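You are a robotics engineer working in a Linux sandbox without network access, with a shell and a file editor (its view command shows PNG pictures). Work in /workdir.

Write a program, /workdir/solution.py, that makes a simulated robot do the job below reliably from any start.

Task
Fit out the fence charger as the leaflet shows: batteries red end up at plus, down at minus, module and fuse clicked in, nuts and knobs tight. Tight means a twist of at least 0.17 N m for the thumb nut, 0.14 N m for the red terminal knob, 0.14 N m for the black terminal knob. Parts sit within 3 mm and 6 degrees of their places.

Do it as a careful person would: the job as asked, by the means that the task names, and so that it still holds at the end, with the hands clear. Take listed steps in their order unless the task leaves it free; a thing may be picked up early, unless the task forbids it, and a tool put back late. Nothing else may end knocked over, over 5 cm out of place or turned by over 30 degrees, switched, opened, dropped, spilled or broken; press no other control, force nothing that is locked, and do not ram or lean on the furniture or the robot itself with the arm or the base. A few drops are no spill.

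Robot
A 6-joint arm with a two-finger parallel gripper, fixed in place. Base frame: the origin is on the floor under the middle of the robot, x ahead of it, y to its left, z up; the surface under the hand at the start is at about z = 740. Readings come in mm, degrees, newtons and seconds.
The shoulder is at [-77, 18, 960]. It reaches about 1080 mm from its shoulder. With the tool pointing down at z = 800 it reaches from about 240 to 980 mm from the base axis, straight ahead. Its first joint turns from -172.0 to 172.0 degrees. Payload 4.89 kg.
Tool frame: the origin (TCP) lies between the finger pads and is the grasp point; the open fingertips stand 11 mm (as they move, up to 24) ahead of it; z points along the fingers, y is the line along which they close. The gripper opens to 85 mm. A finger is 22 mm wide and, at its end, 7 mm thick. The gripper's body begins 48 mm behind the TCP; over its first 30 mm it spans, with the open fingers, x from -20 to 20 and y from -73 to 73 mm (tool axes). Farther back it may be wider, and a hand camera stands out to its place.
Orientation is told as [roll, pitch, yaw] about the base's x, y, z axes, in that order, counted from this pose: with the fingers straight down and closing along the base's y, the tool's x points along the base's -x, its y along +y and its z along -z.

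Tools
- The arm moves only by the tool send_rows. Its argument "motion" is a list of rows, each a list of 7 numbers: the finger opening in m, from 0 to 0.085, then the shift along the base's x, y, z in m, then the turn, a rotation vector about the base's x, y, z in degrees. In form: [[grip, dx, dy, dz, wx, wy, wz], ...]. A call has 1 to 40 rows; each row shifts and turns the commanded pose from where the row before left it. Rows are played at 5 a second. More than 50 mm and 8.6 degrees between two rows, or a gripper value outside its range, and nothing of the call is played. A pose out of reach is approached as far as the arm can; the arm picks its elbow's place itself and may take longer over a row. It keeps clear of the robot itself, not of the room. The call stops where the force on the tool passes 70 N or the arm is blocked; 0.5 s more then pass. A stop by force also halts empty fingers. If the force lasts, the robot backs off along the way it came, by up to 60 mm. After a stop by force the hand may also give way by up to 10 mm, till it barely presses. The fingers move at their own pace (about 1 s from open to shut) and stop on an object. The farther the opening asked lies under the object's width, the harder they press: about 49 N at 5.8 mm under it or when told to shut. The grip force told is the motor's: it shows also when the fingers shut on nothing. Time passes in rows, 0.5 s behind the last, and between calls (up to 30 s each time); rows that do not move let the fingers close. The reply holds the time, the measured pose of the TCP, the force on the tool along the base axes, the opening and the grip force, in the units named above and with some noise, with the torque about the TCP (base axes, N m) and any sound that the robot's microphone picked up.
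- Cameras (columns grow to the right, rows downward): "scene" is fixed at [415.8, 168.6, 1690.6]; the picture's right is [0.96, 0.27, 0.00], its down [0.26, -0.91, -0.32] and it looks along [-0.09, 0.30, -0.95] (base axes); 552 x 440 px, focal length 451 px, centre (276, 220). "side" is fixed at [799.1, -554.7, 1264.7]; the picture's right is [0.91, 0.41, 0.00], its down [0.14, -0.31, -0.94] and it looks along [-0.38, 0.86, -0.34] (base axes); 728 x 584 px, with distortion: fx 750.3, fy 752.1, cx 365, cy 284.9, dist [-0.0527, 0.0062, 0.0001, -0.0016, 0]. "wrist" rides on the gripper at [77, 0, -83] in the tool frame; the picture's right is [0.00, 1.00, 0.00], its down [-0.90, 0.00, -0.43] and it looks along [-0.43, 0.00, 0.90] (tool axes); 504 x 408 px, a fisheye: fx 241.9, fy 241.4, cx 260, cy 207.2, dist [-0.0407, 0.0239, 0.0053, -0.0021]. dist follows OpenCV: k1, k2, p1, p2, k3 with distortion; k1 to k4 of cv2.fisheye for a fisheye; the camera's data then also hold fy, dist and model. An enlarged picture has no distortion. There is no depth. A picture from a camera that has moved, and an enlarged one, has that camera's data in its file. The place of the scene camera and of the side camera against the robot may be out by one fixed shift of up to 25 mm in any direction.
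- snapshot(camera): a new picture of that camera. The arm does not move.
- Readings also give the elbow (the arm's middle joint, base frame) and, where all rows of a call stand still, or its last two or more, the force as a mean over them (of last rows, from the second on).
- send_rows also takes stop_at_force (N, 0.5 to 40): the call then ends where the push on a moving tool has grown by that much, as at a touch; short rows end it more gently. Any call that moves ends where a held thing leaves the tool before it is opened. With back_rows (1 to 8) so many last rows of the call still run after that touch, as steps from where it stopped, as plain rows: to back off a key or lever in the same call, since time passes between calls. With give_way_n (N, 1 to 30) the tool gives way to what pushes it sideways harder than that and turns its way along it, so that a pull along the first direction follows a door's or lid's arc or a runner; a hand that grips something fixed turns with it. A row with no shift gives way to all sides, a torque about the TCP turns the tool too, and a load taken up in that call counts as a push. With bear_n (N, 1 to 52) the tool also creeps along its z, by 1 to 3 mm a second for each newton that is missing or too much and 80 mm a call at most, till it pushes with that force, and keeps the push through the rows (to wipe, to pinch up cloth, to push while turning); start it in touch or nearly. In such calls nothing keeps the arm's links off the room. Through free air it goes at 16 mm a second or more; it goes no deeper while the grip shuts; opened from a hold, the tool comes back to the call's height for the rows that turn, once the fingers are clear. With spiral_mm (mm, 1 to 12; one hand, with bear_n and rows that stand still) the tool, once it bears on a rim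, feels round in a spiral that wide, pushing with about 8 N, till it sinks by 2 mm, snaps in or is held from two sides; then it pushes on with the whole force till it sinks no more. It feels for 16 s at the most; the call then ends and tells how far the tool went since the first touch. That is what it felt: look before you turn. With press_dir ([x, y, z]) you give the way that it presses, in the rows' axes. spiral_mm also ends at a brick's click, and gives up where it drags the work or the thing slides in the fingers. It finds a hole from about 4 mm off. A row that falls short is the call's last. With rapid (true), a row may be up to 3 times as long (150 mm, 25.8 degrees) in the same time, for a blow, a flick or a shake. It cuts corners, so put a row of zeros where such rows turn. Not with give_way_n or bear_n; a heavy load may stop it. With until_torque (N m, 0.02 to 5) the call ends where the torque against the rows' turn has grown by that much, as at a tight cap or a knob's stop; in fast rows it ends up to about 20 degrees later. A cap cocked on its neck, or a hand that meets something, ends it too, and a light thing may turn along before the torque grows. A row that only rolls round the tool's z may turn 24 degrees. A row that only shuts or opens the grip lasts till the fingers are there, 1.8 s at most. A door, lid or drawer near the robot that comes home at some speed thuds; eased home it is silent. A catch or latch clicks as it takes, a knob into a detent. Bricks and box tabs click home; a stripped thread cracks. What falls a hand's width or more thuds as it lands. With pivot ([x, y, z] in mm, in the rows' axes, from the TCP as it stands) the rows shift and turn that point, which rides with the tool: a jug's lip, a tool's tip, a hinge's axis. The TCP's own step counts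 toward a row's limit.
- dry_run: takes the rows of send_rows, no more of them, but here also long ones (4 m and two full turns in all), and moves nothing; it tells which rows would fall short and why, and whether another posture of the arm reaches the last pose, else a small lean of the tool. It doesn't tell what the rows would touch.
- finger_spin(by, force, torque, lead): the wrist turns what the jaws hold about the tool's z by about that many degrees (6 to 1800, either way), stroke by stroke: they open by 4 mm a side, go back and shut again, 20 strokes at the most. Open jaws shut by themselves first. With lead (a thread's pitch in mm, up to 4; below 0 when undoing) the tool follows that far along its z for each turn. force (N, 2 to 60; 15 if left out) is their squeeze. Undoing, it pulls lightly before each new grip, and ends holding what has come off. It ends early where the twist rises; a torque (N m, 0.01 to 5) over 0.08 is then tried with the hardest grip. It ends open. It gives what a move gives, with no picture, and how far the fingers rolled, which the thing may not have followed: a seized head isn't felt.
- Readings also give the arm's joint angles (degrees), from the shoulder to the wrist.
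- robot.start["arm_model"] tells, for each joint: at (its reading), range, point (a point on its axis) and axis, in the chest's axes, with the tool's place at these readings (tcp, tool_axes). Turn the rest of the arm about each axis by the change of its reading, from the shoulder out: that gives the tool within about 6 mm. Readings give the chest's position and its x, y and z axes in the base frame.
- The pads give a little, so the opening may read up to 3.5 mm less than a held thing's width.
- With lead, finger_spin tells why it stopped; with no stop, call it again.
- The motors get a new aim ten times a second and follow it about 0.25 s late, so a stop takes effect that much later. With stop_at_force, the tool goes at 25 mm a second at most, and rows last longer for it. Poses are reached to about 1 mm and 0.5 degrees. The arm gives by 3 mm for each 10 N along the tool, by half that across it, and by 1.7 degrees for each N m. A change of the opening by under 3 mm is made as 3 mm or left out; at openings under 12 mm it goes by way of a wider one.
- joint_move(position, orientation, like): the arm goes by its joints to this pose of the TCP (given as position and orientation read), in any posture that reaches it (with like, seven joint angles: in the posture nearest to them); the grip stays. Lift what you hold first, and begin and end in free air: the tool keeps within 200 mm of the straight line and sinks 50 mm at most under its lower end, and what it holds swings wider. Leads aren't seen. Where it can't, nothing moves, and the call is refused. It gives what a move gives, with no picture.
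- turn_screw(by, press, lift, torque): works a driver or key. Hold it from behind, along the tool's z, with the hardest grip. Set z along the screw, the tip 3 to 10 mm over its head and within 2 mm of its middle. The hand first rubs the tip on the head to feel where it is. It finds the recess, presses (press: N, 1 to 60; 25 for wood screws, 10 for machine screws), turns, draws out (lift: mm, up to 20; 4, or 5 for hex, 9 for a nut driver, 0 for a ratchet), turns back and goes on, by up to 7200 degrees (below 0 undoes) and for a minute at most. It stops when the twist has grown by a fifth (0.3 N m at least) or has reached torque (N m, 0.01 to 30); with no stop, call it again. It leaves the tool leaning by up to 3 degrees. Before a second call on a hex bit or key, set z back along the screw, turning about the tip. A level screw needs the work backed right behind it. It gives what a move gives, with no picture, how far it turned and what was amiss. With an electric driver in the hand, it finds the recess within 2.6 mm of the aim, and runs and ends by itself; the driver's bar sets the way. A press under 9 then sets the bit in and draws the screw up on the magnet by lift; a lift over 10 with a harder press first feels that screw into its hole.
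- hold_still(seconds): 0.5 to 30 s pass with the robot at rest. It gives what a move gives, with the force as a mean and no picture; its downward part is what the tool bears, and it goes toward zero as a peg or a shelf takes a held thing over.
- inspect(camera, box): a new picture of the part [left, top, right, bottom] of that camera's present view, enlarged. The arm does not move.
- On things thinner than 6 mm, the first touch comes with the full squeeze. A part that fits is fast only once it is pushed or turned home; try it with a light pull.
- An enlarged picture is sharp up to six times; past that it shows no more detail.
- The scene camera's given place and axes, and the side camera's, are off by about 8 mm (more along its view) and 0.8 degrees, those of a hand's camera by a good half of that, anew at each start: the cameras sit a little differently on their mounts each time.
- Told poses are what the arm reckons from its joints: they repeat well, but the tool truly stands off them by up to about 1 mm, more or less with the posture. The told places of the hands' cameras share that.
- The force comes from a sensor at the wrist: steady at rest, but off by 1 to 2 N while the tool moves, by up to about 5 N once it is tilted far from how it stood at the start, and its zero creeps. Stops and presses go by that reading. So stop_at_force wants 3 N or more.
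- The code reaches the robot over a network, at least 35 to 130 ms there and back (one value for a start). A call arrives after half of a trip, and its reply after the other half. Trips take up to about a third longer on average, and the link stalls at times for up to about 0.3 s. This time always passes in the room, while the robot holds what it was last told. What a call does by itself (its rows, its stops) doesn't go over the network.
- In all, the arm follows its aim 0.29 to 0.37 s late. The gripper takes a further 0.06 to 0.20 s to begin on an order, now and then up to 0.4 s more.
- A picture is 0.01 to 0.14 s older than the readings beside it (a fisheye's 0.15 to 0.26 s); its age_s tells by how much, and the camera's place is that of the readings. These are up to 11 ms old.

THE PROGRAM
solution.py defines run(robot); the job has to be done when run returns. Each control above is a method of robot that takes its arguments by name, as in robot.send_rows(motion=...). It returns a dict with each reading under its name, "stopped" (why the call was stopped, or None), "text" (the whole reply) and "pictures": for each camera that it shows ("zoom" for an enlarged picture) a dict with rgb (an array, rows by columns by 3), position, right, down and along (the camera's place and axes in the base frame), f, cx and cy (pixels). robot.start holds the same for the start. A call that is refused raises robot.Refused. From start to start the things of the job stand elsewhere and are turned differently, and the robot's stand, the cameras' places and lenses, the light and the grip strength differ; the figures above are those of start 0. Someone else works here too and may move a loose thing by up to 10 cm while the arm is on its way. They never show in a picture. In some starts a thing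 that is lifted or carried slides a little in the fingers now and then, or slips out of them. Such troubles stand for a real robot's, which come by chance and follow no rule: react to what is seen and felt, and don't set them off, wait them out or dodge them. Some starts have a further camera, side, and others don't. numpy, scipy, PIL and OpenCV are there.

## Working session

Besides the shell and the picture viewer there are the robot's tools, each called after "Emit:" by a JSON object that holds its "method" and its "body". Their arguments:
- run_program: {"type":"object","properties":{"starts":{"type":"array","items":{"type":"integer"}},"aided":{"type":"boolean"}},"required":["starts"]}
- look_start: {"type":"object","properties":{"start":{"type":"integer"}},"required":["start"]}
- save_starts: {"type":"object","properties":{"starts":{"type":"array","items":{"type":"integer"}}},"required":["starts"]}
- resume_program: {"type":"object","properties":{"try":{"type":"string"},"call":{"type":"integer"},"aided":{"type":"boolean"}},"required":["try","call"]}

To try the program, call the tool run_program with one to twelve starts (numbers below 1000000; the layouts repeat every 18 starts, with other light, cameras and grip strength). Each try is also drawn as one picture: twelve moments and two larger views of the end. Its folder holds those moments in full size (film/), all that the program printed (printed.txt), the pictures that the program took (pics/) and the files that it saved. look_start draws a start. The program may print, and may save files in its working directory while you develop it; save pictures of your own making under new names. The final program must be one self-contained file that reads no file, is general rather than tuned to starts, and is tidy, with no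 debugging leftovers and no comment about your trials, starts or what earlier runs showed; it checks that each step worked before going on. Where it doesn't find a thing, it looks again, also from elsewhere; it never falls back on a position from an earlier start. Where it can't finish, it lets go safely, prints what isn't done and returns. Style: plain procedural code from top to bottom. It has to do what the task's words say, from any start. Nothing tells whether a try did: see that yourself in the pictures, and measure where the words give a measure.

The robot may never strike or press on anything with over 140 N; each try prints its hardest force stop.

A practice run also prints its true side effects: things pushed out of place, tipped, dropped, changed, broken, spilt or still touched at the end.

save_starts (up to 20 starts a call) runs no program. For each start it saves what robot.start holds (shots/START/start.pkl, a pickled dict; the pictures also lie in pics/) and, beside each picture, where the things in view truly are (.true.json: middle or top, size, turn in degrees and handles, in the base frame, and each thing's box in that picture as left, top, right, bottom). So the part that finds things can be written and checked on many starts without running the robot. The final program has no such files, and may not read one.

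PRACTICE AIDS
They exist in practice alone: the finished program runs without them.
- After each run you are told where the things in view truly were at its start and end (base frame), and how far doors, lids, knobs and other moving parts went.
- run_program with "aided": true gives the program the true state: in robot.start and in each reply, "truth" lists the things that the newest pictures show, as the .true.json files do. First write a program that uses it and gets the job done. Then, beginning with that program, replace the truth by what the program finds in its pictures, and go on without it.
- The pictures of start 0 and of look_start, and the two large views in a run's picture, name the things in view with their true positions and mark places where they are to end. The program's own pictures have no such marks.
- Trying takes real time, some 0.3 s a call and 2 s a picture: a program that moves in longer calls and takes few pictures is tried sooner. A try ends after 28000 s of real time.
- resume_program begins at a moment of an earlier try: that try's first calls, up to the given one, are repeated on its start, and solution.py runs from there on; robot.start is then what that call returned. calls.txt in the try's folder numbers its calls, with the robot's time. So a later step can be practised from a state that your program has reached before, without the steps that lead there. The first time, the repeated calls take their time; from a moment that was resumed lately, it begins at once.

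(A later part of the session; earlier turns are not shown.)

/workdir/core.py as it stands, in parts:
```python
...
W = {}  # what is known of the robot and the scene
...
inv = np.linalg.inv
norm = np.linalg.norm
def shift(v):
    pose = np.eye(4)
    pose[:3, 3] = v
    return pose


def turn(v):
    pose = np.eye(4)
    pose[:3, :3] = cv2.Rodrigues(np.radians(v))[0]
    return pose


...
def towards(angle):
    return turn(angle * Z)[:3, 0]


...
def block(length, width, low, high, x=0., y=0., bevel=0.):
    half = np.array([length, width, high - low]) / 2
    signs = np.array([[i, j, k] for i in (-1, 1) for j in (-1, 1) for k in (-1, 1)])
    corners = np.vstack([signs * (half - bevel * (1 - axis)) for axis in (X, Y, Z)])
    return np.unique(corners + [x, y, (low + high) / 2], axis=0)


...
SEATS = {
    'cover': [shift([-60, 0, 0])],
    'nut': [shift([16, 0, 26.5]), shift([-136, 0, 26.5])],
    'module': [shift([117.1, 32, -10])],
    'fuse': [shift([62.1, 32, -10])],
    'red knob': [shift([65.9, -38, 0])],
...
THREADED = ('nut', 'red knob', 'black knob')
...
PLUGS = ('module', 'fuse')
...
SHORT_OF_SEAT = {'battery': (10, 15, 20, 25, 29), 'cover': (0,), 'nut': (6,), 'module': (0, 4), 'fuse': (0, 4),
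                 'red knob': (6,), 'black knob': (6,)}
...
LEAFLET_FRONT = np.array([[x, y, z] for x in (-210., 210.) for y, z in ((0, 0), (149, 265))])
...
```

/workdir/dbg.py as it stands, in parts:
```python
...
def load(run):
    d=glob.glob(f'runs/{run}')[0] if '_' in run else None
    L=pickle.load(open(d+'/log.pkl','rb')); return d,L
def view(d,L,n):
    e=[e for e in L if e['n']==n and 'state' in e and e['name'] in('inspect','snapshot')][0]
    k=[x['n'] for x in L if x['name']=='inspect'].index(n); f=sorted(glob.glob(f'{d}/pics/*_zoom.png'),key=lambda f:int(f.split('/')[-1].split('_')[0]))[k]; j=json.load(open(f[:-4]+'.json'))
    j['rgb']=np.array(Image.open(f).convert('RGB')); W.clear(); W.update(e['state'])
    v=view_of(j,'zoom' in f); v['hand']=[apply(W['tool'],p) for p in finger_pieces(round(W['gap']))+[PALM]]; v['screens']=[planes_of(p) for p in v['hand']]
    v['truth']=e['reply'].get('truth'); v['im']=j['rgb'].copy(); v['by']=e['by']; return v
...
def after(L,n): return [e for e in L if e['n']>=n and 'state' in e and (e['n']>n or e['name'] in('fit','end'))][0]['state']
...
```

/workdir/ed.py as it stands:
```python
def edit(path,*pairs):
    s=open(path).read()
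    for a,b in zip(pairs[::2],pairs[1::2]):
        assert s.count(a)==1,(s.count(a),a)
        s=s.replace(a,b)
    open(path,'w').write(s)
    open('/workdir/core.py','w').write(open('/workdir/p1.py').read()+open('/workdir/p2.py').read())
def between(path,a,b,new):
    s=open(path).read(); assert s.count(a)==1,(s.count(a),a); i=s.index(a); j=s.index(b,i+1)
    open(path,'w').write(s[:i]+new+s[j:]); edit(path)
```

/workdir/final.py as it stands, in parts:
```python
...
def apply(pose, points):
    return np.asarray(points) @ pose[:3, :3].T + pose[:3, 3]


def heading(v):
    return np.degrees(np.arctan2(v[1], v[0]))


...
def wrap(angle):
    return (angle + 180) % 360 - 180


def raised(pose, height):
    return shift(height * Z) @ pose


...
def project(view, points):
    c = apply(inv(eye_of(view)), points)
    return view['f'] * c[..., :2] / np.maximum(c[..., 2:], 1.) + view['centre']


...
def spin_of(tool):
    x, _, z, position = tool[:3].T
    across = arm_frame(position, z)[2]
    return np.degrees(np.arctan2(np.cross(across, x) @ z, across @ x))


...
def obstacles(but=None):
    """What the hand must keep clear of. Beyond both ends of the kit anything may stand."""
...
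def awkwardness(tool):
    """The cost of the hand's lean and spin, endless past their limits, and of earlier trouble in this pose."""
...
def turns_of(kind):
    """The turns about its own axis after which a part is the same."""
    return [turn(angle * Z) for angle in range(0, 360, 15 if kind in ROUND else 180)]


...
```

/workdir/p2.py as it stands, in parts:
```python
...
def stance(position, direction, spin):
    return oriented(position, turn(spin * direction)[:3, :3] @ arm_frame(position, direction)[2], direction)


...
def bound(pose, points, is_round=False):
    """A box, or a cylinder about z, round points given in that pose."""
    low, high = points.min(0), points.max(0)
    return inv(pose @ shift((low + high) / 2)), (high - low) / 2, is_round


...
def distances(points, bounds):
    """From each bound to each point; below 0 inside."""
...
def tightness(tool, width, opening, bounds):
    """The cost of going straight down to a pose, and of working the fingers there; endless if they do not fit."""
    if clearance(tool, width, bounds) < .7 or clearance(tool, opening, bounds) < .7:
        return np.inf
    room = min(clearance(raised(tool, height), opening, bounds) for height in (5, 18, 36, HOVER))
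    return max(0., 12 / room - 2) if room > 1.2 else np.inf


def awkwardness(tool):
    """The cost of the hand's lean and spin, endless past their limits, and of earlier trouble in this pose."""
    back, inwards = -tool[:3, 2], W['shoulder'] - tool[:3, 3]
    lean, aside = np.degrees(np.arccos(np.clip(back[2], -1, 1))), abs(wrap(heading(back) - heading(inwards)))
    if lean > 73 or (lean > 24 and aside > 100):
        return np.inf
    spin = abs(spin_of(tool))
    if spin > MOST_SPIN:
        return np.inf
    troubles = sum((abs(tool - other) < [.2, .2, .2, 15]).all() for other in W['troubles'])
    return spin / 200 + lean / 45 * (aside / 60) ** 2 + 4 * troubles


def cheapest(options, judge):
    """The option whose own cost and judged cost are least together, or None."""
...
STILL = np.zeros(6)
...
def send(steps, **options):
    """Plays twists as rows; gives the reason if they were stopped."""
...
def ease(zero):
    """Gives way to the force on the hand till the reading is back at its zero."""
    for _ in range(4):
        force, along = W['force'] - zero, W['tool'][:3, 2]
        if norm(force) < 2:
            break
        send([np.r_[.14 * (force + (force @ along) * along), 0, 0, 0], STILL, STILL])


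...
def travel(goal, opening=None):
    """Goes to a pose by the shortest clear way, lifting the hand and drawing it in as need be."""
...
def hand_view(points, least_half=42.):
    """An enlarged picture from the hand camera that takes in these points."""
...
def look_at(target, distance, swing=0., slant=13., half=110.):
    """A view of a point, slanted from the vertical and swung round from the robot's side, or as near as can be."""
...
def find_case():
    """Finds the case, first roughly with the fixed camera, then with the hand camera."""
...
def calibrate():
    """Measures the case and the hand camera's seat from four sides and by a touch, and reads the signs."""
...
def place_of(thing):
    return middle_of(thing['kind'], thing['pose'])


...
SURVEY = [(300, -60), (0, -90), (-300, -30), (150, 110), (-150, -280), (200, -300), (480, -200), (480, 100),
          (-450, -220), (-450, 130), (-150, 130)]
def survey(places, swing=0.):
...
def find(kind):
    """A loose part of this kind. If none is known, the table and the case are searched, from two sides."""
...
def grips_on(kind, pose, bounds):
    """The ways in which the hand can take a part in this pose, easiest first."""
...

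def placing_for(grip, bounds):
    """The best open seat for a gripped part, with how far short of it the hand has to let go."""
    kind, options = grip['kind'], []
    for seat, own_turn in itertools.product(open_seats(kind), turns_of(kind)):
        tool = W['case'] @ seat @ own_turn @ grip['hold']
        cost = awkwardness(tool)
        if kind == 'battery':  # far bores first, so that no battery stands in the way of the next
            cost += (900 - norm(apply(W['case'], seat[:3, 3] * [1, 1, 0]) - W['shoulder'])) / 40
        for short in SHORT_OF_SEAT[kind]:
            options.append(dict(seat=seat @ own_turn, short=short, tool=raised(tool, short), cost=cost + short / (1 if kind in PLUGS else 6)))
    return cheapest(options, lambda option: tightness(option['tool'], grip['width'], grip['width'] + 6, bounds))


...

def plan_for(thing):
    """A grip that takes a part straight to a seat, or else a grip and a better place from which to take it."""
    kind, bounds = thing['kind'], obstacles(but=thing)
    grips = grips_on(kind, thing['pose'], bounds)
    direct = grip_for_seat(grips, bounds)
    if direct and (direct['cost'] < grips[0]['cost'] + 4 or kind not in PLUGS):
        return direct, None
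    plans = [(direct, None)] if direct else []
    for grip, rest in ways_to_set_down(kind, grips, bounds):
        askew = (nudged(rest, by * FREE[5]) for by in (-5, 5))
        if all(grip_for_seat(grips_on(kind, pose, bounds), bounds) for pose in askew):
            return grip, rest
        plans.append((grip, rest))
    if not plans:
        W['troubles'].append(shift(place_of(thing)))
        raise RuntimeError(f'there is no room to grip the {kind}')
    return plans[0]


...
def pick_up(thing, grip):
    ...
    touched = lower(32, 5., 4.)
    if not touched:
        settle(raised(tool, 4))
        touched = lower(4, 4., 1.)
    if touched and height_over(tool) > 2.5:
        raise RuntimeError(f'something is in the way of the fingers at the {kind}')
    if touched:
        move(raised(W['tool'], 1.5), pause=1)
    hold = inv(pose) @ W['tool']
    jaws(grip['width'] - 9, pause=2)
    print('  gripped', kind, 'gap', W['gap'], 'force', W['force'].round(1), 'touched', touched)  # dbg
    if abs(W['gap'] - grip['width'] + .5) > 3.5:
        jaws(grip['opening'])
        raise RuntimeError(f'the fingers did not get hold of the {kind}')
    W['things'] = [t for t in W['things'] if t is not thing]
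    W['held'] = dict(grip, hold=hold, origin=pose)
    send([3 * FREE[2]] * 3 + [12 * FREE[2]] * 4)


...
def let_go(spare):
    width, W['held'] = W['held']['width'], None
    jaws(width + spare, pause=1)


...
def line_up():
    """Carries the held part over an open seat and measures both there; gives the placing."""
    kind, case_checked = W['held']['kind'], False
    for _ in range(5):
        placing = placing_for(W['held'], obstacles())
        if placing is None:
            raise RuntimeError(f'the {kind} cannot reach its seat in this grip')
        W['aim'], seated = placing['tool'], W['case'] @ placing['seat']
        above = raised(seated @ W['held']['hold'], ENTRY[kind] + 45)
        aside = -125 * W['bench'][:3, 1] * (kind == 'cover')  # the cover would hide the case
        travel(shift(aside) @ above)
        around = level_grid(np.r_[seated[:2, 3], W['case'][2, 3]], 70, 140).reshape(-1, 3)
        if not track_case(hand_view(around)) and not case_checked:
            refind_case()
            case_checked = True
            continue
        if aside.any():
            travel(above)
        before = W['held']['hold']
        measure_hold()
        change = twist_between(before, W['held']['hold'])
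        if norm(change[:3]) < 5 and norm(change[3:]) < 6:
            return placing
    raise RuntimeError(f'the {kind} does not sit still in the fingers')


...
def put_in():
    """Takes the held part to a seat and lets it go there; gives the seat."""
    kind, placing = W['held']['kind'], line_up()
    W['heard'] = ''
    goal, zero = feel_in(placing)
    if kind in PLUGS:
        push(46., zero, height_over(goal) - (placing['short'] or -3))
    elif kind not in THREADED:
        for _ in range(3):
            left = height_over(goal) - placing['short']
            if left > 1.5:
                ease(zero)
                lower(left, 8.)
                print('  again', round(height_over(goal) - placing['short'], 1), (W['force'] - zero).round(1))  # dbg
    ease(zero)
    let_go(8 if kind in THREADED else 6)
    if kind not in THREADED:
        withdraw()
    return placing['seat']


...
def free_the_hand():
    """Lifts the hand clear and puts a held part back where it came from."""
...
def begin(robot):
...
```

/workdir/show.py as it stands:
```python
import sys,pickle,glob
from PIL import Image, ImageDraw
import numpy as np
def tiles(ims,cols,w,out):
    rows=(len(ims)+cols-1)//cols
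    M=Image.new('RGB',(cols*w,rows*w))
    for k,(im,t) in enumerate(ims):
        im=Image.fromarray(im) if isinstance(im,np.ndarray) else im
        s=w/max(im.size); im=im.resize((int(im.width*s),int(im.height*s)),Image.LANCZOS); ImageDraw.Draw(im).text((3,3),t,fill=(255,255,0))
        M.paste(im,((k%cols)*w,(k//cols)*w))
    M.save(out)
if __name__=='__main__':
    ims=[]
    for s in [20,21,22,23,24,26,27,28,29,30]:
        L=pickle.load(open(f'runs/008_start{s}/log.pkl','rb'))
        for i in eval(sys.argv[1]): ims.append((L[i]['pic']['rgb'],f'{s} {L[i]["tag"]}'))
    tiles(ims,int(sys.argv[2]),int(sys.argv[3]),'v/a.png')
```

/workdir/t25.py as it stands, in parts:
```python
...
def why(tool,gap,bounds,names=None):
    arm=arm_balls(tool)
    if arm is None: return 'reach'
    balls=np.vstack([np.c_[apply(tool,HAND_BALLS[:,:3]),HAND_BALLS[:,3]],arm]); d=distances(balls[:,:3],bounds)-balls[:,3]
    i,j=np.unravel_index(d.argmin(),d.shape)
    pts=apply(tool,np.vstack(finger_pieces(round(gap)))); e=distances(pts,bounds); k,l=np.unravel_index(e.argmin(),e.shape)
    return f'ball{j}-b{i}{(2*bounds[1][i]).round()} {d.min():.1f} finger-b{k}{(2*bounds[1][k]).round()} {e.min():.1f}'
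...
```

View /workdir/v/a.png

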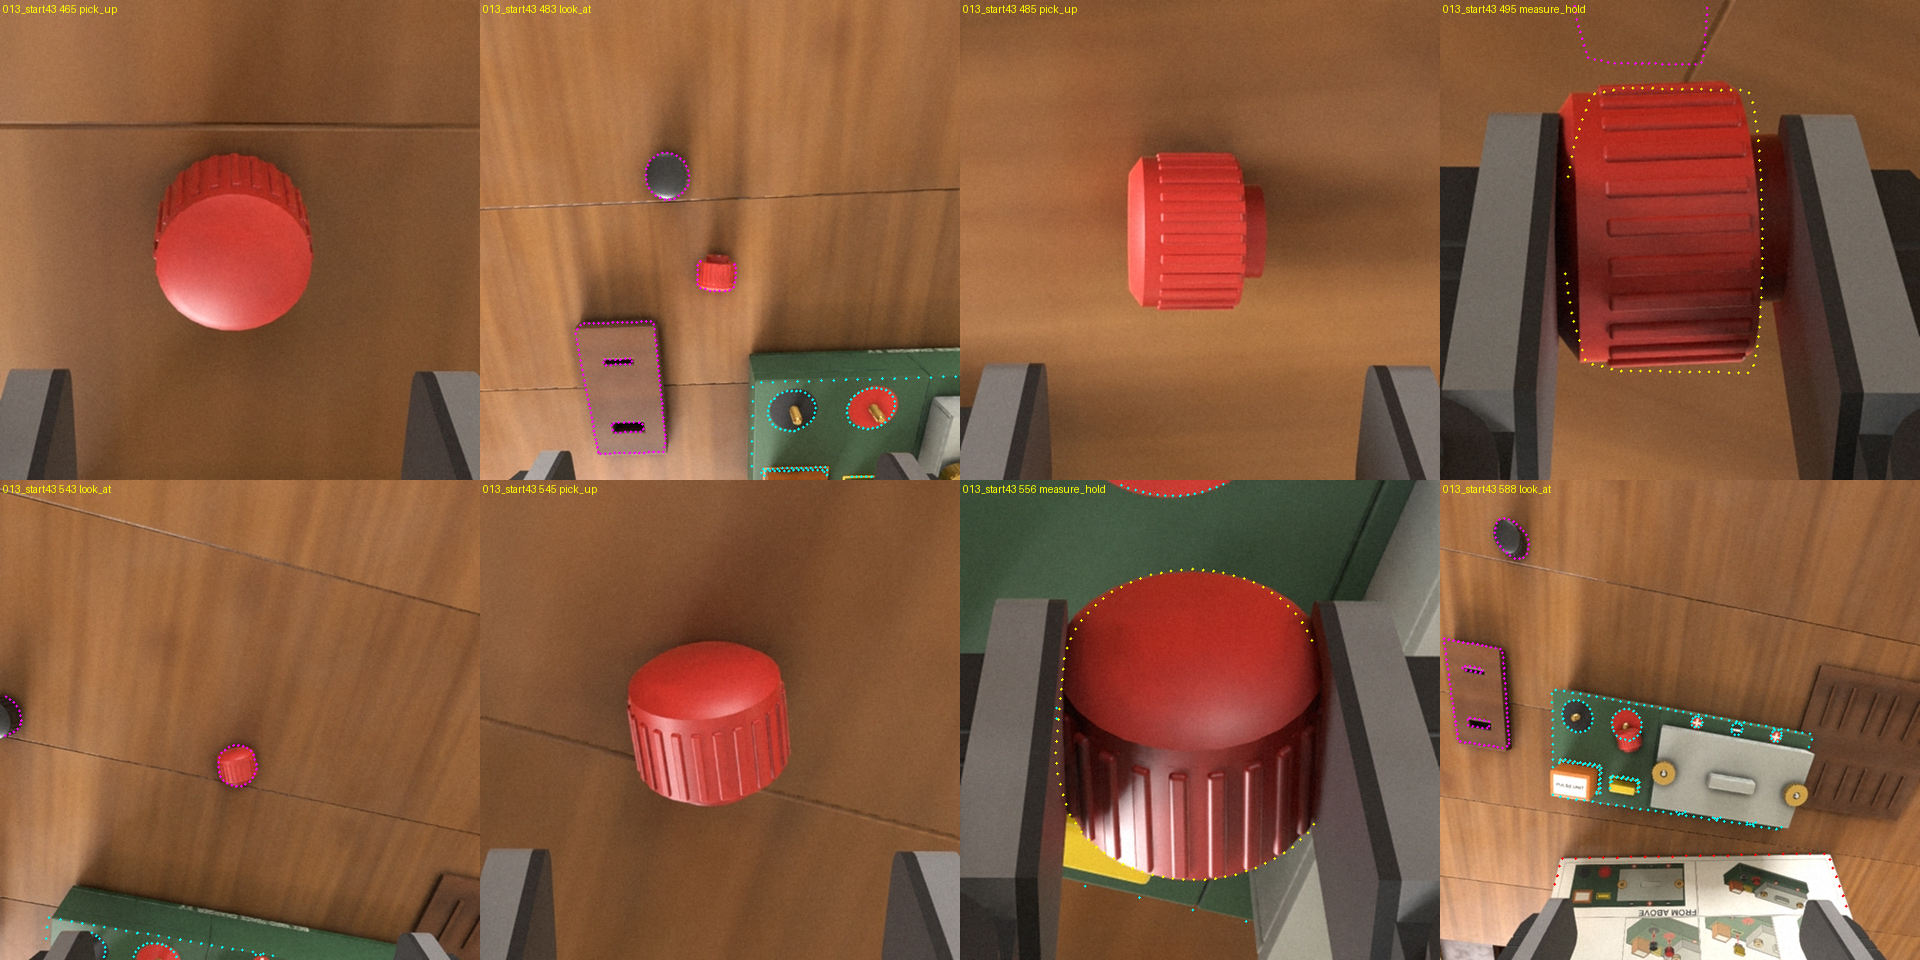

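```bash
cd /workdir; cat runs/013_start43/printed.txt | cut -c1-300; head -3 runs/013_start43/calls.txt; grep -n -i "force\b.*[0-9][0-9] N\|stop" runs/013_start43/calls.txt | head -5; cat > t41.py <<'EOF'
from dbg import *
import re,collections
for f in sorted(glob.glob('runs/01[0-3]_start*/log.pkl')):
    L=pickle.load(open(f,'rb'))
    for e in L:
        if 'reply' in e and e['reply'].get('stopped'):
            s=e['reply']['stopped']
            if 'as much as was asked' in s or 'torque' in s: continue
            print(f[5:16],e['n'],e['by'][-3:],e['reply']['position'],s[:130],e['reply'].get('heard'))
EOF
python t41.py | cut -c1-260 | head -40; ls runs
```

```text
476 887s Trying again: the red knob slipped out of the fingers.
585 1077s Trying again: something is in the way of the fingers at the red knob.
591 1094s Trying again: something is in the way of the fingers at the red knob.
597 1110s Trying again: something is in the way of the fingers at the red knob.
625 1182s Stopped: the red knob could not be fitted.
628 1189s Not done: red knob, black knob
calls 628 clock 1189.3 real 969 cpu 31
1 0.1 s snapshot
2 4.0 s send_rows
3 4.1 s inspect
011_start11 7 ['run', 'go', 'test'] [523.4, 567.2, 824.0] stopped in row 3: it sank and bears again, or is held from two sides; the commanded pose is now the measured one None
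013_start43 459 ['press_home', 'push', 'send'] [460.8, 688.5, 834.3] stopped in row 3: the force on the tool passed its limit at 88 N (the readings are from after the stop); the commanded pose is now snap
013_start43 476 ['line_up', 'travel', 'send'] [410.3, 632.0, 879.3] stopped in row 4: the held thing left the tool; the commanded pose is now the measured one None
002_start0
003_start0
004_start0
005_start0
006_start0
007_start0
008_start19
008_start20
008_start21
008_start22
008_start23
008_start24
008_start25
008_start26
008_start27
008_start28
008_start29
008_start30
009_start0
009_start1
010_start1
010_start10
010_start11
010_start15
010_start2
010_start3
010_start4
010_start5
010_start6
010_start7
010_start8
010_start9
011_start11
012_start11
013_start12
013_start13
013_start14
013_start16
013_start17
013_start38
013_start39
013_start43
```

```bash
cd /workdir; awk '$1>=420 && $1<=461' runs/013_start43/log.txt | cut -c1-150; for s in 12 13 16 17 38 39; do echo == $s; awk '/== fit \(.module/,/fitted fuse/' runs/013_start$s/log.txt | grep -E "try|snap|pressed|Trying|rest" | cut -c1-130 | tail -9; done
```

```text
420 799s     push 1.3 [-1.9 -2.1  9.9] 
421 801s     push 2.0 [-2.2 -2.4 12.5] 
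422 802s     push 3.4 [-2.2 -2.9 14.2] 
423 804s     push 3.6 [-2.6 -3.7 18.4] 
427 810s   try 0 in by 4.7 True force [0.5 2.4 2.2] off [-0.5  0.1] 
428 811s     push 0.1 [ 1.2 -0.1  5.6] 
429 813s     push 0.1 [-0.8  0.6  9.4] 
430 814s     push 0.1 [-1.8 -2.3 13.2] 
431 816s     push 0.2 [-2.4 -3.2 16.9] 
432 818s     push 0.4 [-2.9 -3.9 20.2] 
433 819s     push 1.3 [-3.4 -4.5 23. ] 
434 821s     push 1.4 [-3.7 -5.  27.2] 
444 834s   seen fuse height 5.5 score 0.63
449 844s     push -0.0 [-0.1 -0.8  3.9] 
450 846s     push 0.1 [ 0.6 -1.   7.6] 
451 848s     push 0.2 [-0.2 -1.8 12.8] 
452 849s     push 0.3 [-0.2 -2.1 16.4] 
453 851s     push 0.8 [-0.4 -2.5 19.7] 
454 853s     push 0.9 [-0.7 -2.8 22.3] 
455 854s     push 1.7 [-1.4 -3.5 25.8] 
456 856s     push 1.6 [-1.5 -4.2 29.8] 
457 858s     push 1.8 [-1.5 -4.7 33.4] 
458 859s     push 2.2 [-0.6 -4.7 36.6] 
459 860s     push 5.7 [-2.2 -1.2  3.5] snap
461 864s   pressed fuse -0.4 snap
461 864s fitted fuse
461 864s == fit ('red knob',)
== 12
325 592s module at [530. 494. 775.] 0.7 grip 44 60 0.1 lean 0 rest False
344 618s   try 0 in by 3.1 True force [1.2 1.3 1.2] off [1.5 0.2] 
353 632s     push 9.0 [-2.  -2.  22.4] snap
361 643s fuse at [296. 385. 745.] 0.98 grip 29 45 0.3 lean 45 rest False
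384 679s   try 0 in by 4.8 True force [0.7 0.3 2.4] off [-0.3  0.1] 
390 688s     push 5.6 [-0.5  0.8 19. ] snap
== 13
315 600s module at [625. 365. 754.] 0.77 grip 44 60 0.8 lean 35 rest False
343 646s   try 0 in by 5.2 True force [2.7 1.2 2.8] off [0.3 0.7] 
349 656s     push 5.0 [ 0.9  0.8 18.5] snap
360 671s fuse at [395. 381. 744.] 0.99 grip 29 45 0.3 lean 0 rest True
379 702s fuse at [414. 674. 820.] 1.0 grip 29 45 0.3 lean 70 rest False
402 740s   try 0 in by 5.3 True force [-0.3  0.   1. ] off [0.5 0.4] 
407 748s     push 4.9 [-1.7 -0.9 15.1] snap
== 16
304 602s module at [602. 495. 775.] 0.76 grip 44 60 0.2 lean 0 rest False
323 629s   try 0 in by 4.4 True force [ 0.9  0.6 -1.7] off [-0.7  0.1] 
329 639s     push 5.7 [-1.2 -1.1 12.6] snap
336 648s fuse at [560. 452. 767.] 0.86 grip 9 25 0.4 lean 0 rest False
362 689s   try 0 in by 5.3 True force [0.1 1.2 0.6] off [ 0.6 -0.9] 
369 700s     push 4.4 [-5.1 -3.6 21.8] snap
== 17
367 654s module at [625. -76. 775.] 0.82 grip 30 46 0.3 lean 0 rest False
379 673s   try 0 in by 4.9 True force [-0.4 -1.5  0.9] off [-0.  -0.5] 
385 682s     push 6.9 [-4.5 -3.4 13.1] snap
393 693s fuse at [565. -76. 767.] 0.95 grip 9 25 0.3 lean 0 rest False
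418 730s   try 0 in by 5.7 True force [ 0.8  0.  -0.3] off [ 0.1 -0.7] 
424 739s     push 4.1 [-3.7 -0.3 20.3] snap
== 38
297 590s module at [530. 565. 775.] 0.94 grip 44 60 0.0 lean 0 rest False
315 615s   try 0 in by 4.1 True force [ 1.   1.  -0.2] off [0.  0.9] 
320 623s     push 5.6 [ 0.8 -0.2 11.4] snap
326 631s fuse at [426. 484. 745.] 1.0 grip 29 45 0.4 lean 0 rest True
349 669s fuse at [259. 679. 819.] 0.98 grip 29 45 0.5 lean 70 rest False
367 695s Trying again: the fuse cannot reach its seat in this grip.
378 714s fuse at [259. 678. 819.] 0.98 grip 29 45 0.5 lean 70 rest False
404 756s   try 0 in by 4.9 True force [ 0.1 -0.   0.4] off [0.3 0.4] 
412 768s     push 5.7 [-3.3 -3.7 27.4] snap
== 39
318 604s module at [529. 494. 775.] 0.84 grip 44 60 0.4 lean 0 rest False
344 640s   try 0 in by 7.8 True force [0.6 1.1 1.3] off [0.9 1.6] 
351 650s     push 4.5 [-3.5 -4.3 21.6] snap
359 661s fuse at [392. 391. 745.] 1.0 grip 29 45 0.6 lean 0 rest True
380 696s fuse at [328. 655. 820.] 1.0 grip 29 45 0.1 lean 70 rest False
406 736s   try 0 in by 1.2 True force [0.2 0.2 0.3] off [0.5 0.3] 
412 746s     push 4.9 [-1.9 -3.4 17. ] snap
```

```bash
cd /workdir; cat > t42.py <<'EOF'
from dbg import *
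d,L=load('013_start43')
n=[e['n'] for e in L if e['name']=='inspect' and 'find_leaflet' in e['by']][0]
v=view(d,L,n)
c=apply(W['leaflet'] if False else after(L,n)['leaflet'],LEAFLET_FRONT); u=project(v,c); print(u,v['im'].shape)
dst=np.float32([[0,1000],[0,0],[1400,1000],[1400,0]])
H=cv2.getPerspectiveTransform(np.float32(u),dst)
Image.fromarray(cv2.warpPerspective(v['im'],H,(1400,1000),flags=cv2.INTER_CUBIC)).save('v/b.png')
EOF
python t42.py; ls v | head -50; ls runs/002_start0/pics | head -30
```

```text
[[391.73 308.74]
 [430.3  489.47]
 [166.67 320.39]
 [153.88 494.87]] (504, 504, 3)
a.png
b.png
c.png
ims.pkl
scene0.png
scene1.png
scene2.png
000_scene.json
000_scene.png
000_side.json
000_side.png
000_wrist.json
000_wrist.png
001_zoom.json
001_zoom.png
002_zoom.json
002_zoom.png
003_zoom.json
003_zoom.png
004_zoom.json
004_zoom.png
005_zoom.json
005_zoom.png
006_zoom.json
006_zoom.png
007_zoom.json
007_zoom.png
008_zoom.json
008_zoom.png
009_zoom.json
009_zoom.png
010_zoom.json
010_zoom.png
012_wrist.json
012_wrist.png
```

View /workdir/v/b.png

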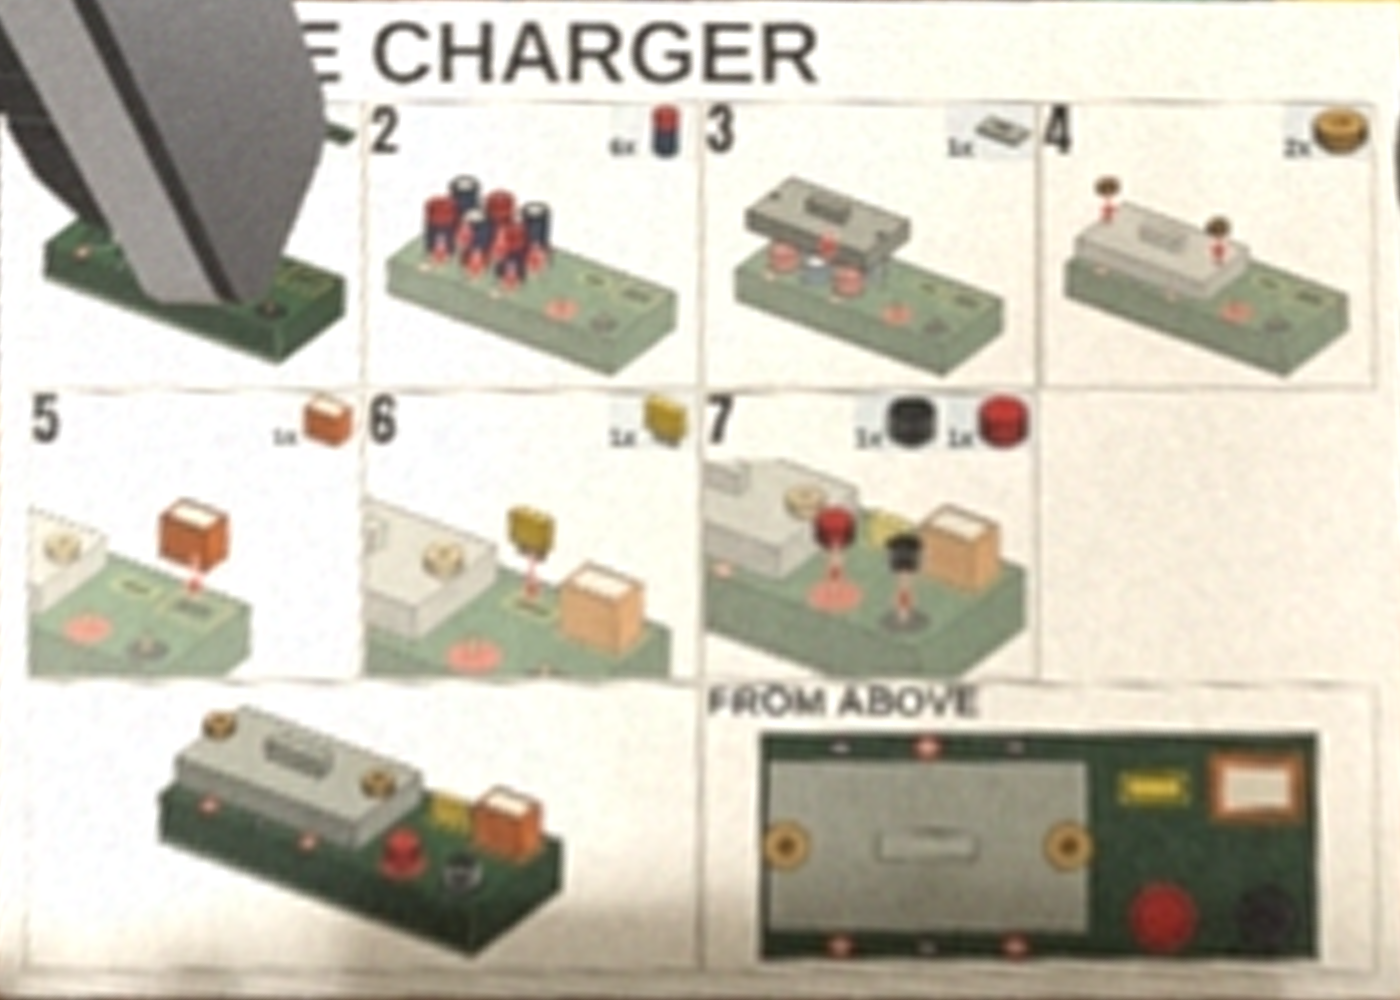

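```bash
cd /workdir; cat t25.py | head -30; cat t27.py | head -20; awk '/== fit \(.fuse/,0' runs/013_start14/log.txt | cut -c1-140 | head -24
```

```text
from dbg import *
import core
def why(tool,gap,bounds,names=None):
    arm=arm_balls(tool)
    if arm is None: return 'reach'
    balls=np.vstack([np.c_[apply(tool,HAND_BALLS[:,:3]),HAND_BALLS[:,3]],arm]); d=distances(balls[:,:3],bounds)-balls[:,3]
    i,j=np.unravel_index(d.argmin(),d.shape)
    pts=apply(tool,np.vstack(finger_pieces(round(gap)))); e=distances(pts,bounds); k,l=np.unravel_index(e.argmin(),e.shape)
    return f'ball{j}-b{i}{(2*bounds[1][i]).round()} {d.min():.1f} finger-b{k}{(2*bounds[1][k]).round()} {e.min():.1f}'
def study(run,n,kind):
    d,L=load(run); W.clear(); W.update(after(L,n)); th=max([t for t in W['things'] if t['kind']==kind],key=lambda t:t['score'])
    print('==',run,n,place_of(th),'case y toward robot:',W['case'][:3,1]@(W['shoulder']-W['case'][:3,3])>0,'axis heading rel',wrap(heading(th['pose'][:3,2])-heading(W['shoulder']-place_of(th))).round())
    b=obstacles(but=th)
    for g in grips_on(kind,th["pose"],b):
        s=''
        for seat in open_seats(kind)[:1]:
            for t in turns_of(kind):
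                tool=W['case']@seat@t@g['hold']; back=-tool[:3,2]; lean=np.degrees(np.arccos(back[2]))
                if lean<80: s+=f"\n      lean {lean:.0f} aside {wrap(heading(back)-heading(W['shoulder']-tool[:3,3])):.0f} spin {spin_of(tool):.0f} awk {awkwardness(tool):.1f} "+why(tool,g['width']+6,b)
        if s: print('  grip',g['width'],round(g['cost'],1),'lean',np.degrees(np.arccos(-g['tool'][2,2])).round(),'spin',round(spin_of(g['tool'])),s)
if __name__=='__main__':
    study('010_start3',370,'fuse'); study('010_start9',614,'module')
from t25 import *
import copy
def setup(run):
    d,L=load(run); W.clear(); W.update(copy.deepcopy([e for e in L if e['name']=='fit'][0]['state'])); W['troubles']=[]
    t=[t for e in L for t in (e.get('reply',{}).get('truth') or []) if t['name']=='leaflet'][0]
    true=shift(t['centre'])@turn(t['yaw']*Z)
    if true[:3,1]@W['bench'][:3,1]<0: true=true@turn(180*Z)
    W['leaflet']=true@shift([0,-96.5,-133])
if __name__=='__main__':
  for run in ('010_start5','010_start2'):
    setup(run); print(run,W['plus'])
    for th in [t for t in W['things'] if t['kind']=='battery']:
        b=obstacles(but=th); print(place_of(th),round(wrap(heading(th['pose'][:3,2])-heading(W['shoulder']-place_of(th)))),round(th['score'],2),
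          [(round(np.degrees(np.arccos(-g['tool'][2,2]))),round(spin_of(g['tool'])),placing_for(g,b) is not None) for g in grips_on('battery',th['pose'],b) if g['width']==33])
  setup('010_start3'); W['things']=[]; W['fitted']=[(k,s) for k in('cover','nut','module') for s in SEATS[k]]; b=obstacles()
  for h in (24,27):
   for lean in (20,25,30,35,40,45,55):
    z=turn(lean*X)[:3,:3]@-Z
    for sgn in (1,):
        tool=W['case']@SEATS['fuse'][0]@oriented(h*Z-GRIP_AHEAD*z,np.cross(sgn*X,z),z); 
352 659s == fit ('fuse',)
354 662s fuse at [349. 394. 745.] 0.95 grip 29 45 0.3 lean 0 rest True
356 665s   close look [-0.8 -0.3  0.  -0.  -0.   0.1] 0.91
362 676s   gripped fuse gap 28.8 force [0.4 0.  2.4] touched False
365 681s   hold [-1.6  0.9 -0.6] [ -0.  -14.3  -0.1] 0.91
373 693s fuse at [264. 723. 820.] 0.98 grip 29 45 0.3 lean 70 rest False
375 697s   close look [-0.2 -0.8  0.  -0.  -0.  -0.8] 0.68
382 708s   gripped fuse gap 28.8 force [-1.6 -0.3 -1.9] touched False
383 710s Trying again: the fuse cannot reach its seat in this grip.
385 711s   hold [-0.5  0.7  0.3] [-0.  -0.1  0.3] 0.98
393 725s   case [-0.6  -1.16 -0.3   0.    0.    0.17] 0.68
395 726s fuse at [264. 723. 820.] 0.99 grip 29 45 0.1 lean 0 rest True
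397 729s   close look [0.1 0.3 0.  0.  0.  0.2] 0.91
405 741s   gripped fuse gap 28.8 force [ 0.1 -0.   1. ] touched False
408 745s   hold [-2.1  1.5 -0.8] [ 0.1 -7.9  0.2] 0.91
417 758s fuse at [265. 722. 820.] 0.99 grip 29 45 0.1 lean 0 rest True
419 761s   close look [ 0.1  0.1  0.   0.   0.  -0. ] 0.9
424 770s   gripped fuse gap 28.8 force [ 0.5 -0.4  1. ] touched False
427 773s   hold [-1.3  1.2 -0.7] [ 0.  -7.3  0.2] 0.97
436 786s fuse at [266. 722. 820.] 0.99 grip 29 45 0.1 lean 0 rest True
438 789s   close look [ 0.1  0.4  0.   0.  -0.   0.1] 0.92
444 799s   gripped fuse gap 28.8 force [ 0.4 -0.   1. ] touched False
447 802s   hold [-1.3  1.5 -1. ] [ 0.1 -8.7  0.5] 0.89
457 817s fuse at [265. 722. 820.] 0.99 grip 29 45 0.1 lean 0 rest True
```

```bash
cd /workdir; cat sim.py; cat t30.py; nproc
```

```text
from dbg import *
import core,time,copy
def describe(t): return f"lean {np.degrees(np.arccos(np.clip(-t[2,2],-1,1))):.0f} spin {spin_of(t):.0f}"
def simulate(run,jitter=None,verbose=True):
    d,L=load(run); W.clear(); W.update(copy.deepcopy([e for e in L if e['name']=='fit'][0]['state'])); W['troubles']=[]
    t=[t for e in L for t in (e.get('reply',{}).get('truth') or []) if t['name']=='leaflet'][0]
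    true=shift(t['centre'])@turn(t['yaw']*Z)
    if true[:3,1]@W['bench'][:3,1]<0: true=true@turn(180*Z)
    W['leaflet']=true@shift([0,-96.5,-133])
    for t in W['things']:
        if t['kind']=='battery': t['pose'][2,3]=W['table']+22
        if 'knob' in t['kind']: t['pose']=shift(place_of(t)*[1,1,0]+W['table']*Z)
    if jitter: jitter()
    out=[]; t0=time.time()
    for kind in ORDER:
        for a in range(6):
            c=[t for t in W['things'] if t['kind']==kind]
            if not c: out.append(f'[no {kind}]'); W['fitted'].append((kind,open_seats(kind)[0])); break
            th=max(c,key=lambda t:t['score']-norm(place_of(t)-W['shoulder'])/2e3-.15*sum(norm(place_of(t)-o[:3,3])<35 for o in W['troubles']))
            W['ends']=[min(W['ends'][0],along_bench(th)),max(W['ends'][1],along_bench(th))]
            try: g,rest=plan_for(th)
            except RuntimeError as e: out.append(f'<{kind} NOROOM {apply(inv(W["bench"]),place_of(th)).round()} leaf {apply(inv(W["leaflet"]),place_of(th)).round()} grips {len(grips_on(kind,th["pose"],obstacles(but=th)))}>'); continue
            W['things']=[t for t in W['things'] if t is not th]
            if rest is not None:
                W['things'].append(dict(th,pose=rest,score=1.5)); out.append(f'({kind} moved: {describe(g["tool"])} to {rest[:2,3].round()} {describe(rest@g["hold"])})'); continue
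            p=placing_for(g,obstacles()); W['fitted'].append((kind,p['seat']))
            if kind in PLUGS or g['cost']>4: out.append(f'{kind}: {describe(g["tool"])} c{g["cost"]:.1f} > {describe(p["tool"])} c{p["cost"]:.1f};')
            break
        else: out.append(f'FAILED {kind}'); W['fitted'].append((kind,open_seats(kind)[0]))
    if verbose: print(run,f'{time.time()-t0:.0f}s',' '.join(out))
    return out
RUNS=['009_start0']+[f'010_start{s}' for s in (1,2,3,4,5,6,7,8,9,10,11,15)]
if __name__=='__main__':
    for r in RUNS: simulate(r)
from sim import *
simulate('010_start7'); simulate('010_start9')
rng=np.random.default_rng(int(sys.argv[1]))
def jitter():
    # move two or three loose parts by up to 10 cm to free places
    for t in rng.choice([t for t in W['things'] if t['kind']!='holder'],4,replace=False):
        for _ in range(50):
            p=nudged(t['pose'],np.r_[towards(rng.uniform(0,360))*rng.uniform(30,100),0,0,rng.uniform(-40,40)])
            if t['kind']=='battery': p[2,3]=W['table']+16.5
            if t['kind'] in PLUGS and abs(p[2,2])>.7: break
            pts=np.vstack(corners_at([(t['kind'],p)])); b=obstacles(but=t); b=[c[:-1] for c in b]
            if t['kind']=='cover': pts=apply(p,level_grid(np.zeros(3),86,8.6).reshape(-1,3)*[1,.535,1]+5*Z)
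            if distances(pts,b).min()>6: t['pose']=p; break
for k in range(2):
  for r in RUNS:
    t0=time.time(); o=simulate(r,jitter,False); bad=[x for x in o if 'NOROOM' in x or 'FAILED' in x]
    print(r,round(time.time()-t0),sum('moved' in x for x in o),sorted(set(bad)))
2
```

```bash
cd /workdir; cat > t43.py <<'EOF'
from t25 import *
for run,n in (('013_start14',385),('013_start38',369)):
    d,L=load(run); n=[e['n'] for e in L if e['n']>=n-2 and e['name']=='inspect'][0]
    W.clear(); W.update([e for e in L if e['n']==n and 'state' in e][0]['state']); g=W['held']; b=obstacles()
    print(run,n,'hold',g['hold'][:3,3],g['hold'][:3,2])
    for t in turns_of('fuse'):
        for short in (0,4):
            tool=raised(W['case']@SEATS['fuse'][0]@t@g['hold'],short); back=-tool[:3,2]; lean=np.degrees(np.arccos(back[2]))
            print(f"  lean {lean:.0f} aside {wrap(heading(back)-heading(W['shoulder']-tool[:3,3])):.0f} spin {spin_of(tool):.0f} awk {awkwardness(tool):.1f}")
            for h in (0,5,18,36,55): print('      ',h,why(raised(tool,h),35,b),'|',why(raised(tool,h),33,b))
EOF
python t43.py
```

```text
013_start14 385 hold [ 0.7  15.58 42.57] [-0.   -0.35 -0.94]
  lean 20 aside 168 spin 2 awk 3.6
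       0 ball0-b23[44. 30. 38.] 41.4 finger-b23[44. 30. 38.] 0.8 | ball0-b23[44. 30. 38.] 41.4 finger-b23[44. 30. 38.] 1.8
       5 ball0-b23[44. 30. 38.] 45.9 finger-b23[44. 30. 38.] 0.8 | ball0-b23[44. 30. 38.] 45.9 finger-b23[44. 30. 38.] 1.8
       18 ball0-b23[44. 30. 38.] 58.0 finger-b23[44. 30. 38.] 0.8 | ball0-b23[44. 30. 38.] 58.0 finger-b23[44. 30. 38.] 1.8
       36 ball0-b23[44. 30. 38.] 75.2 finger-b23[44. 30. 38.] 9.6 | ball0-b23[44. 30. 38.] 75.2 finger-b23[44. 30. 38.] 10.3
       55 ball15-b36[428.  70. 308.] 88.2 finger-b23[44. 30. 38.] 25.6 | ball15-b36[428.  70. 308.] 88.2 finger-b23[44. 30. 38.] 25.7
  lean 20 aside 168 spin 2 awk 3.6
       0 ball0-b23[44. 30. 38.] 45.0 finger-b23[44. 30. 38.] 0.8 | ball0-b23[44. 30. 38.] 45.0 finger-b23[44. 30. 38.] 1.8
       5 ball0-b23[44. 30. 38.] 49.6 finger-b23[44. 30. 38.] 0.8 | ball0-b23[44. 30. 38.] 49.6 finger-b23[44. 30. 38.] 1.8
       18 ball0-b23[44. 30. 38.] 61.8 finger-b23[44. 30. 38.] 0.9 | ball0-b23[44. 30. 38.] 61.8 finger-b23[44. 30. 38.] 1.9
       36 ball0-b23[44. 30. 38.] 79.0 finger-b23[44. 30. 38.] 12.3 | ball0-b23[44. 30. 38.] 79.0 finger-b23[44. 30. 38.] 12.7
       55 ball15-b36[428.  70. 308.] 90.2 finger-b23[44. 30. 38.] 29.4 | ball15-b36[428.  70. 308.] 90.2 finger-b23[44. 30. 38.] 29.5
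  lean 20 aside -13 spin -177 awk inf
       0 ball0-b21[24. 24. 10.] 34.5 finger-b21[24. 24. 10.] -0.1 | ball0-b21[24. 24. 10.] 34.5 finger-b21[24. 24. 10.] 0.9
       5 ball0-b21[24. 24. 10.] 39.3 finger-b23[44. 30. 38.] 2.2 | ball0-b21[24. 24. 10.] 39.3 finger-b21[24. 24. 10.] 2.9
       18 ball0-b21[24. 24. 10.] 52.1 finger-b23[44. 30. 38.] 2.2 | ball0-b21[24. 24. 10.] 52.1 finger-b23[44. 30. 38.] 3.2
       36 ball0-b21[24. 24. 10.] 69.8 finger-b21[24. 24. 10.] 10.5 | ball0-b21[24. 24. 10.] 69.8 finger-b21[24. 24. 10.] 10.9
       55 ball0-b21[24. 24. 10.] 88.6 finger-b21[24. 24. 10.] 25.2 | ball0-b21[24. 24. 10.] 88.6 finger-b21[24. 24. 10.] 25.5
  lean 20 aside -13 spin -177 awk inf
       0 ball0-b21[24. 24. 10.] 38.4 finger-b21[24. 24. 10.] 1.9 | ball0-b21[24. 24. 10.] 38.4 finger-b21[24. 24. 10.] 2.0
       5 ball0-b21[24. 24. 10.] 43.2 finger-b23[44. 30. 38.] 2.2 | ball0-b21[24. 24. 10.] 43.2 finger-b23[44. 30. 38.] 3.2
       18 ball0-b21[24. 24. 10.] 56.0 finger-b23[44. 30. 38.] 2.2 | ball0-b21[24. 24. 10.] 56.0 finger-b23[44. 30. 38.] 3.2
       36 ball0-b21[24. 24. 10.] 73.7 finger-b23[44. 30. 38.] 13.1 | ball0-b21[24. 24. 10.] 73.7 finger-b23[44. 30. 38.] 13.7
       55 ball0-b1[ 6.  6. 42.] 92.5 finger-b21[24. 24. 10.] 28.8 | ball0-b1[ 6.  6. 42.] 92.5 finger-b21[24. 24. 10.] 29.0
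013_start38 367 hold [ 0.22 13.67 40.64] [ 0.   -0.21 -0.98]
  lean 12 aside 159 spin 10 awk 1.9
       0 ball0-b23[44. 30. 38.] 38.9 finger-b23[44. 30. 38.] 1.3 | ball0-b23[44. 30. 38.] 38.9 finger-b23[44. 30. 38.] 2.3
       5 ball0-b23[44. 30. 38.] 43.7 finger-b23[44. 30. 38.] 1.3 | ball0-b23[44. 30. 38.] 43.7 finger-b23[44. 30. 38.] 2.3
       18 ball0-b23[44. 30. 38.] 56.3 finger-b23[44. 30. 38.] 1.3 | ball0-b23[44. 30. 38.] 56.3 finger-b23[44. 30. 38.] 2.3
       36 ball0-b23[44. 30. 38.] 73.9 finger-b23[44. 30. 38.] 9.3 | ball0-b23[44. 30. 38.] 73.9 finger-b23[44. 30. 38.] 10.1
       55 ball0-b23[44. 30. 38.] 92.6 finger-b23[44. 30. 38.] 24.7 | ball0-b23[44. 30. 38.] 92.6 finger-b23[44. 30. 38.] 24.9
  lean 12 aside 159 spin 10 awk 1.9
       0 ball0-b23[44. 30. 38.] 42.7 finger-b23[44. 30. 38.] 1.3 | ball0-b23[44. 30. 38.] 42.7 finger-b23[44. 30. 38.] 2.3
       5 ball0-b23[44. 30. 38.] 47.5 finger-b23[44. 30. 38.] 1.3 | ball0-b23[44. 30. 38.] 47.5 finger-b23[44. 30. 38.] 2.3
       18 ball0-b23[44. 30. 38.] 60.2 finger-b23[44. 30. 38.] 1.3 | ball0-b23[44. 30. 38.] 60.2 finger-b23[44. 30. 38.] 2.3
       36 ball0-b23[44. 30. 38.] 77.8 finger-b23[44. 30. 38.] 12.0 | ball0-b23[44. 30. 38.] 77.8 finger-b23[44. 30. 38.] 12.6
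       55 ball0-b23[44. 30. 38.] 96.5 finger-b23[44. 30. 38.] 28.5 | ball0-b23[44. 30. 38.] 96.5 finger-b23[44. 30. 38.] 28.6
  lean 12 aside -22 spin -168 awk inf
       0 ball0-b19[24. 24. 10.] 35.3 finger-b19[24. 24. 10.] 0.8 | ball0-b19[24. 24. 10.] 35.3 finger-b19[24. 24. 10.] 1.7
       5 ball0-b19[24. 24. 10.] 40.2 finger-b23[44. 30. 38.] 1.7 | ball0-b19[24. 24. 10.] 40.2 finger-b23[44. 30. 38.] 2.7
       18 ball0-b19[24. 24. 10.] 52.9 finger-b23[44. 30. 38.] 1.7 | ball0-b19[24. 24. 10.] 52.9 finger-b23[44. 30. 38.] 2.7
       36 ball0-b19[24. 24. 10.] 70.7 finger-b19[24. 24. 10.] 9.7 | ball0-b19[24. 24. 10.] 70.7 finger-b19[24. 24. 10.] 10.1
       55 ball0-b1[ 6.  6. 42.] 89.5 finger-b19[24. 24. 10.] 23.9 | ball0-b1[ 6.  6. 42.] 89.5 finger-b19[24. 24. 10.] 24.2
  lean 12 aside -22 spin -168 awk inf
       0 ball0-b19[24. 24. 10.] 39.2 finger-b23[44. 30. 38.] 1.7 | ball0-b19[24. 24. 10.] 39.2 finger-b23[44. 30. 38.] 2.7
       5 ball0-b19[24. 24. 10.] 44.1 finger-b23[44. 30. 38.] 1.7 | ball0-b19[24. 24. 10.] 44.1 finger-b23[44. 30. 38.] 2.7
       18 ball0-b19[24. 24. 10.] 56.9 finger-b23[44. 30. 38.] 1.7 | ball0-b19[24. 24. 10.] 56.9 finger-b23[44. 30. 38.] 2.7
       36 ball0-b19[24. 24. 10.] 74.6 finger-b23[44. 30. 38.] 12.3 | ball0-b19[24. 24. 10.] 74.6 finger-b23[44. 30. 38.] 12.9
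       55 ball0-b1[ 6.  6. 42.] 93.4 finger-b19[24. 24. 10.] 27.4 | ball0-b1[ 6.  6. 42.] 93.4 finger-b19[24. 24. 10.] 27.7
```

```bash
cd /workdir; python - <<'EOF'
from ed import *
edit('p2.py',
"if lean > 73 or (lean > 24 and aside > 100):","if lean > 73 or (lean > 32 and aside > 100):",
'''def placing_for(grip, bounds):
    """The best open seat for a gripped part, with how far short of it the hand has to let go."""
''','''def placing_for(grip, bounds, spares=(6,)):
    """The best open seat for a gripped part, with how far short of it and how wide the hand is to let go."""
''',
'''        for short in SHORT_OF_SEAT[kind]:
            options.append(dict(seat=seat @ own_turn, short=short, tool=raised(tool, short), cost=cost + short / (1 if kind in PLUGS else 6)))
    return cheapest(options, lambda option: tightness(option['tool'], grip['width'], grip['width'] + 6, bounds))
''','''        for short, spare in itertools.product(SHORT_OF_SEAT[kind], spares):
            options.append(dict(seat=seat @ own_turn, short=short, spare=spare, tool=raised(tool, short),
                                cost=cost + short / (1 if kind in PLUGS else 6) + 6 - spare))
    return cheapest(options, lambda o: tightness(o['tool'], grip['width'], grip['width'] + o['spare'], bounds))
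''',
"placing = placing_for(W['held'], obstacles())","placing = placing_for(W['held'], obstacles(), (6, 4, 3))",
"let_go(8 if kind in THREADED else 6)","let_go(placing['spare'])",
"def plan_for(thing):","def plan_for(thing, choosy):",
"    if direct and (direct['cost'] < grips[0]['cost'] + 4 or kind not in PLUGS):","    if direct and not (choosy and direct['cost'] > grips[0]['cost'] + 4):",
'''    for _ in range(4):
        thing = find(kind)
        grip, rest = plan_for(thing)''','''    for moves in range(5):
        thing = find(kind)
        grip, rest = plan_for(thing, choosy=kind in PLUGS and not moves)''',
"    hold = inv(pose) @ W['tool']\n","    hold = inv(pose) @ W['tool']\n    hold = hold @ shift((inv(hold) - inv(grip['hold']))[1, 3] * Y)  # the fingers centre the part\n")
edit('sim.py',"plan_for(th)","plan_for(th,kind in PLUGS and not a)")
EOF
cat > exp_drop.py <<'EOF'
import numpy as np, core
from core import *
def go(p):
    rng=np.random.default_rng(int(abs(p.start['position'][0])*10+p.start['pictures']['wrist']['rgb'].mean()*100))
    begin(p); find_case(); calibrate(); survey(SURVEY[:3]); done=[]
    for kind in ('nut','nut','red knob','black knob','fuse','module'):
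        try:
            W['things']=[t for t in W['things'] if all(norm(place_of(t)-d)>30 for d in done) or t['kind']!=kind]
            thing=find(kind); b=obstacles(but=thing); pick_up(thing,grips_on(kind,thing['pose'],b)[0])
            spots=[s for s in W['bare'].values() if s is not None and np.sort(distances(s[None]+10*Z,b)[:,0])[1]>80 and 420<norm((s-W['shoulder'])[:2])<650]
            spots.sort(key=lambda s:norm(s-W['bench'][:3,3])); s=spots[rng.integers(min(8,len(spots)))]
            lean=rng.choice([0,0,45,68]); z=turn(heading(s-W['shoulder'])*Z)[:3,:3]@turn(-lean*Y)[:3,:3]@-Z
            travel(stance(s+rng.uniform(90,140)*Z,z,0))
            W['opening']=W['held']['width']+10.; W['held']=None
            d=towards(rng.uniform(0,360))*rng.choice([4,15,25])
            send([np.r_[d*k,0,0,0] for k in (1,1,1,-1,-1,-1)]+[STILL]*4)
            r=p.snapshot(camera='scene'); name={'nut':'nut','red knob':'red','black knob':'black'}.get(kind,kind)
            ts=[t for t in r['truth'] if name in t['name'] and ('knob' not in kind or 'knob' in t['name'])]
            if not ts: core.print('unseen',kind); t=dict(centre=s,tilt=-1)
            else: t=min(ts,key=lambda t:norm(t['centre']-s))
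            c=np.array(t['centre']); done.append(c); core.print('Trying' if 0 else 'drop',kind,'lean',lean,'tilt',t['tilt'],'moved',(c-s).round())
            for where in ((460,0),(290,0),(290,70),(200,-40,45,70)):
                v=look_at(c,*where)
            travel(stance(c+75*Z,-Z,rng.uniform(-60,60)),45); hand_view(c+block(28,28,-10,14),55)
            W['felt'].append(bound(shift(c),block(40,40,-10,20)))
        except (RuntimeError,LookupError) as e:
            core.print('Trying',kind,e); free_the_hand()
EOF
cat > solution.py <<'EOF'
import sys; sys.path.insert(0,'/workdir')
import dev, exp_drop
def run(robot): dev.go(robot, exp_drop.go)
EOF
cat stub.py
```

```text
import sys; sys.path.insert(0,'/workdir')
import dev
def run(robot): dev.go(robot)
```

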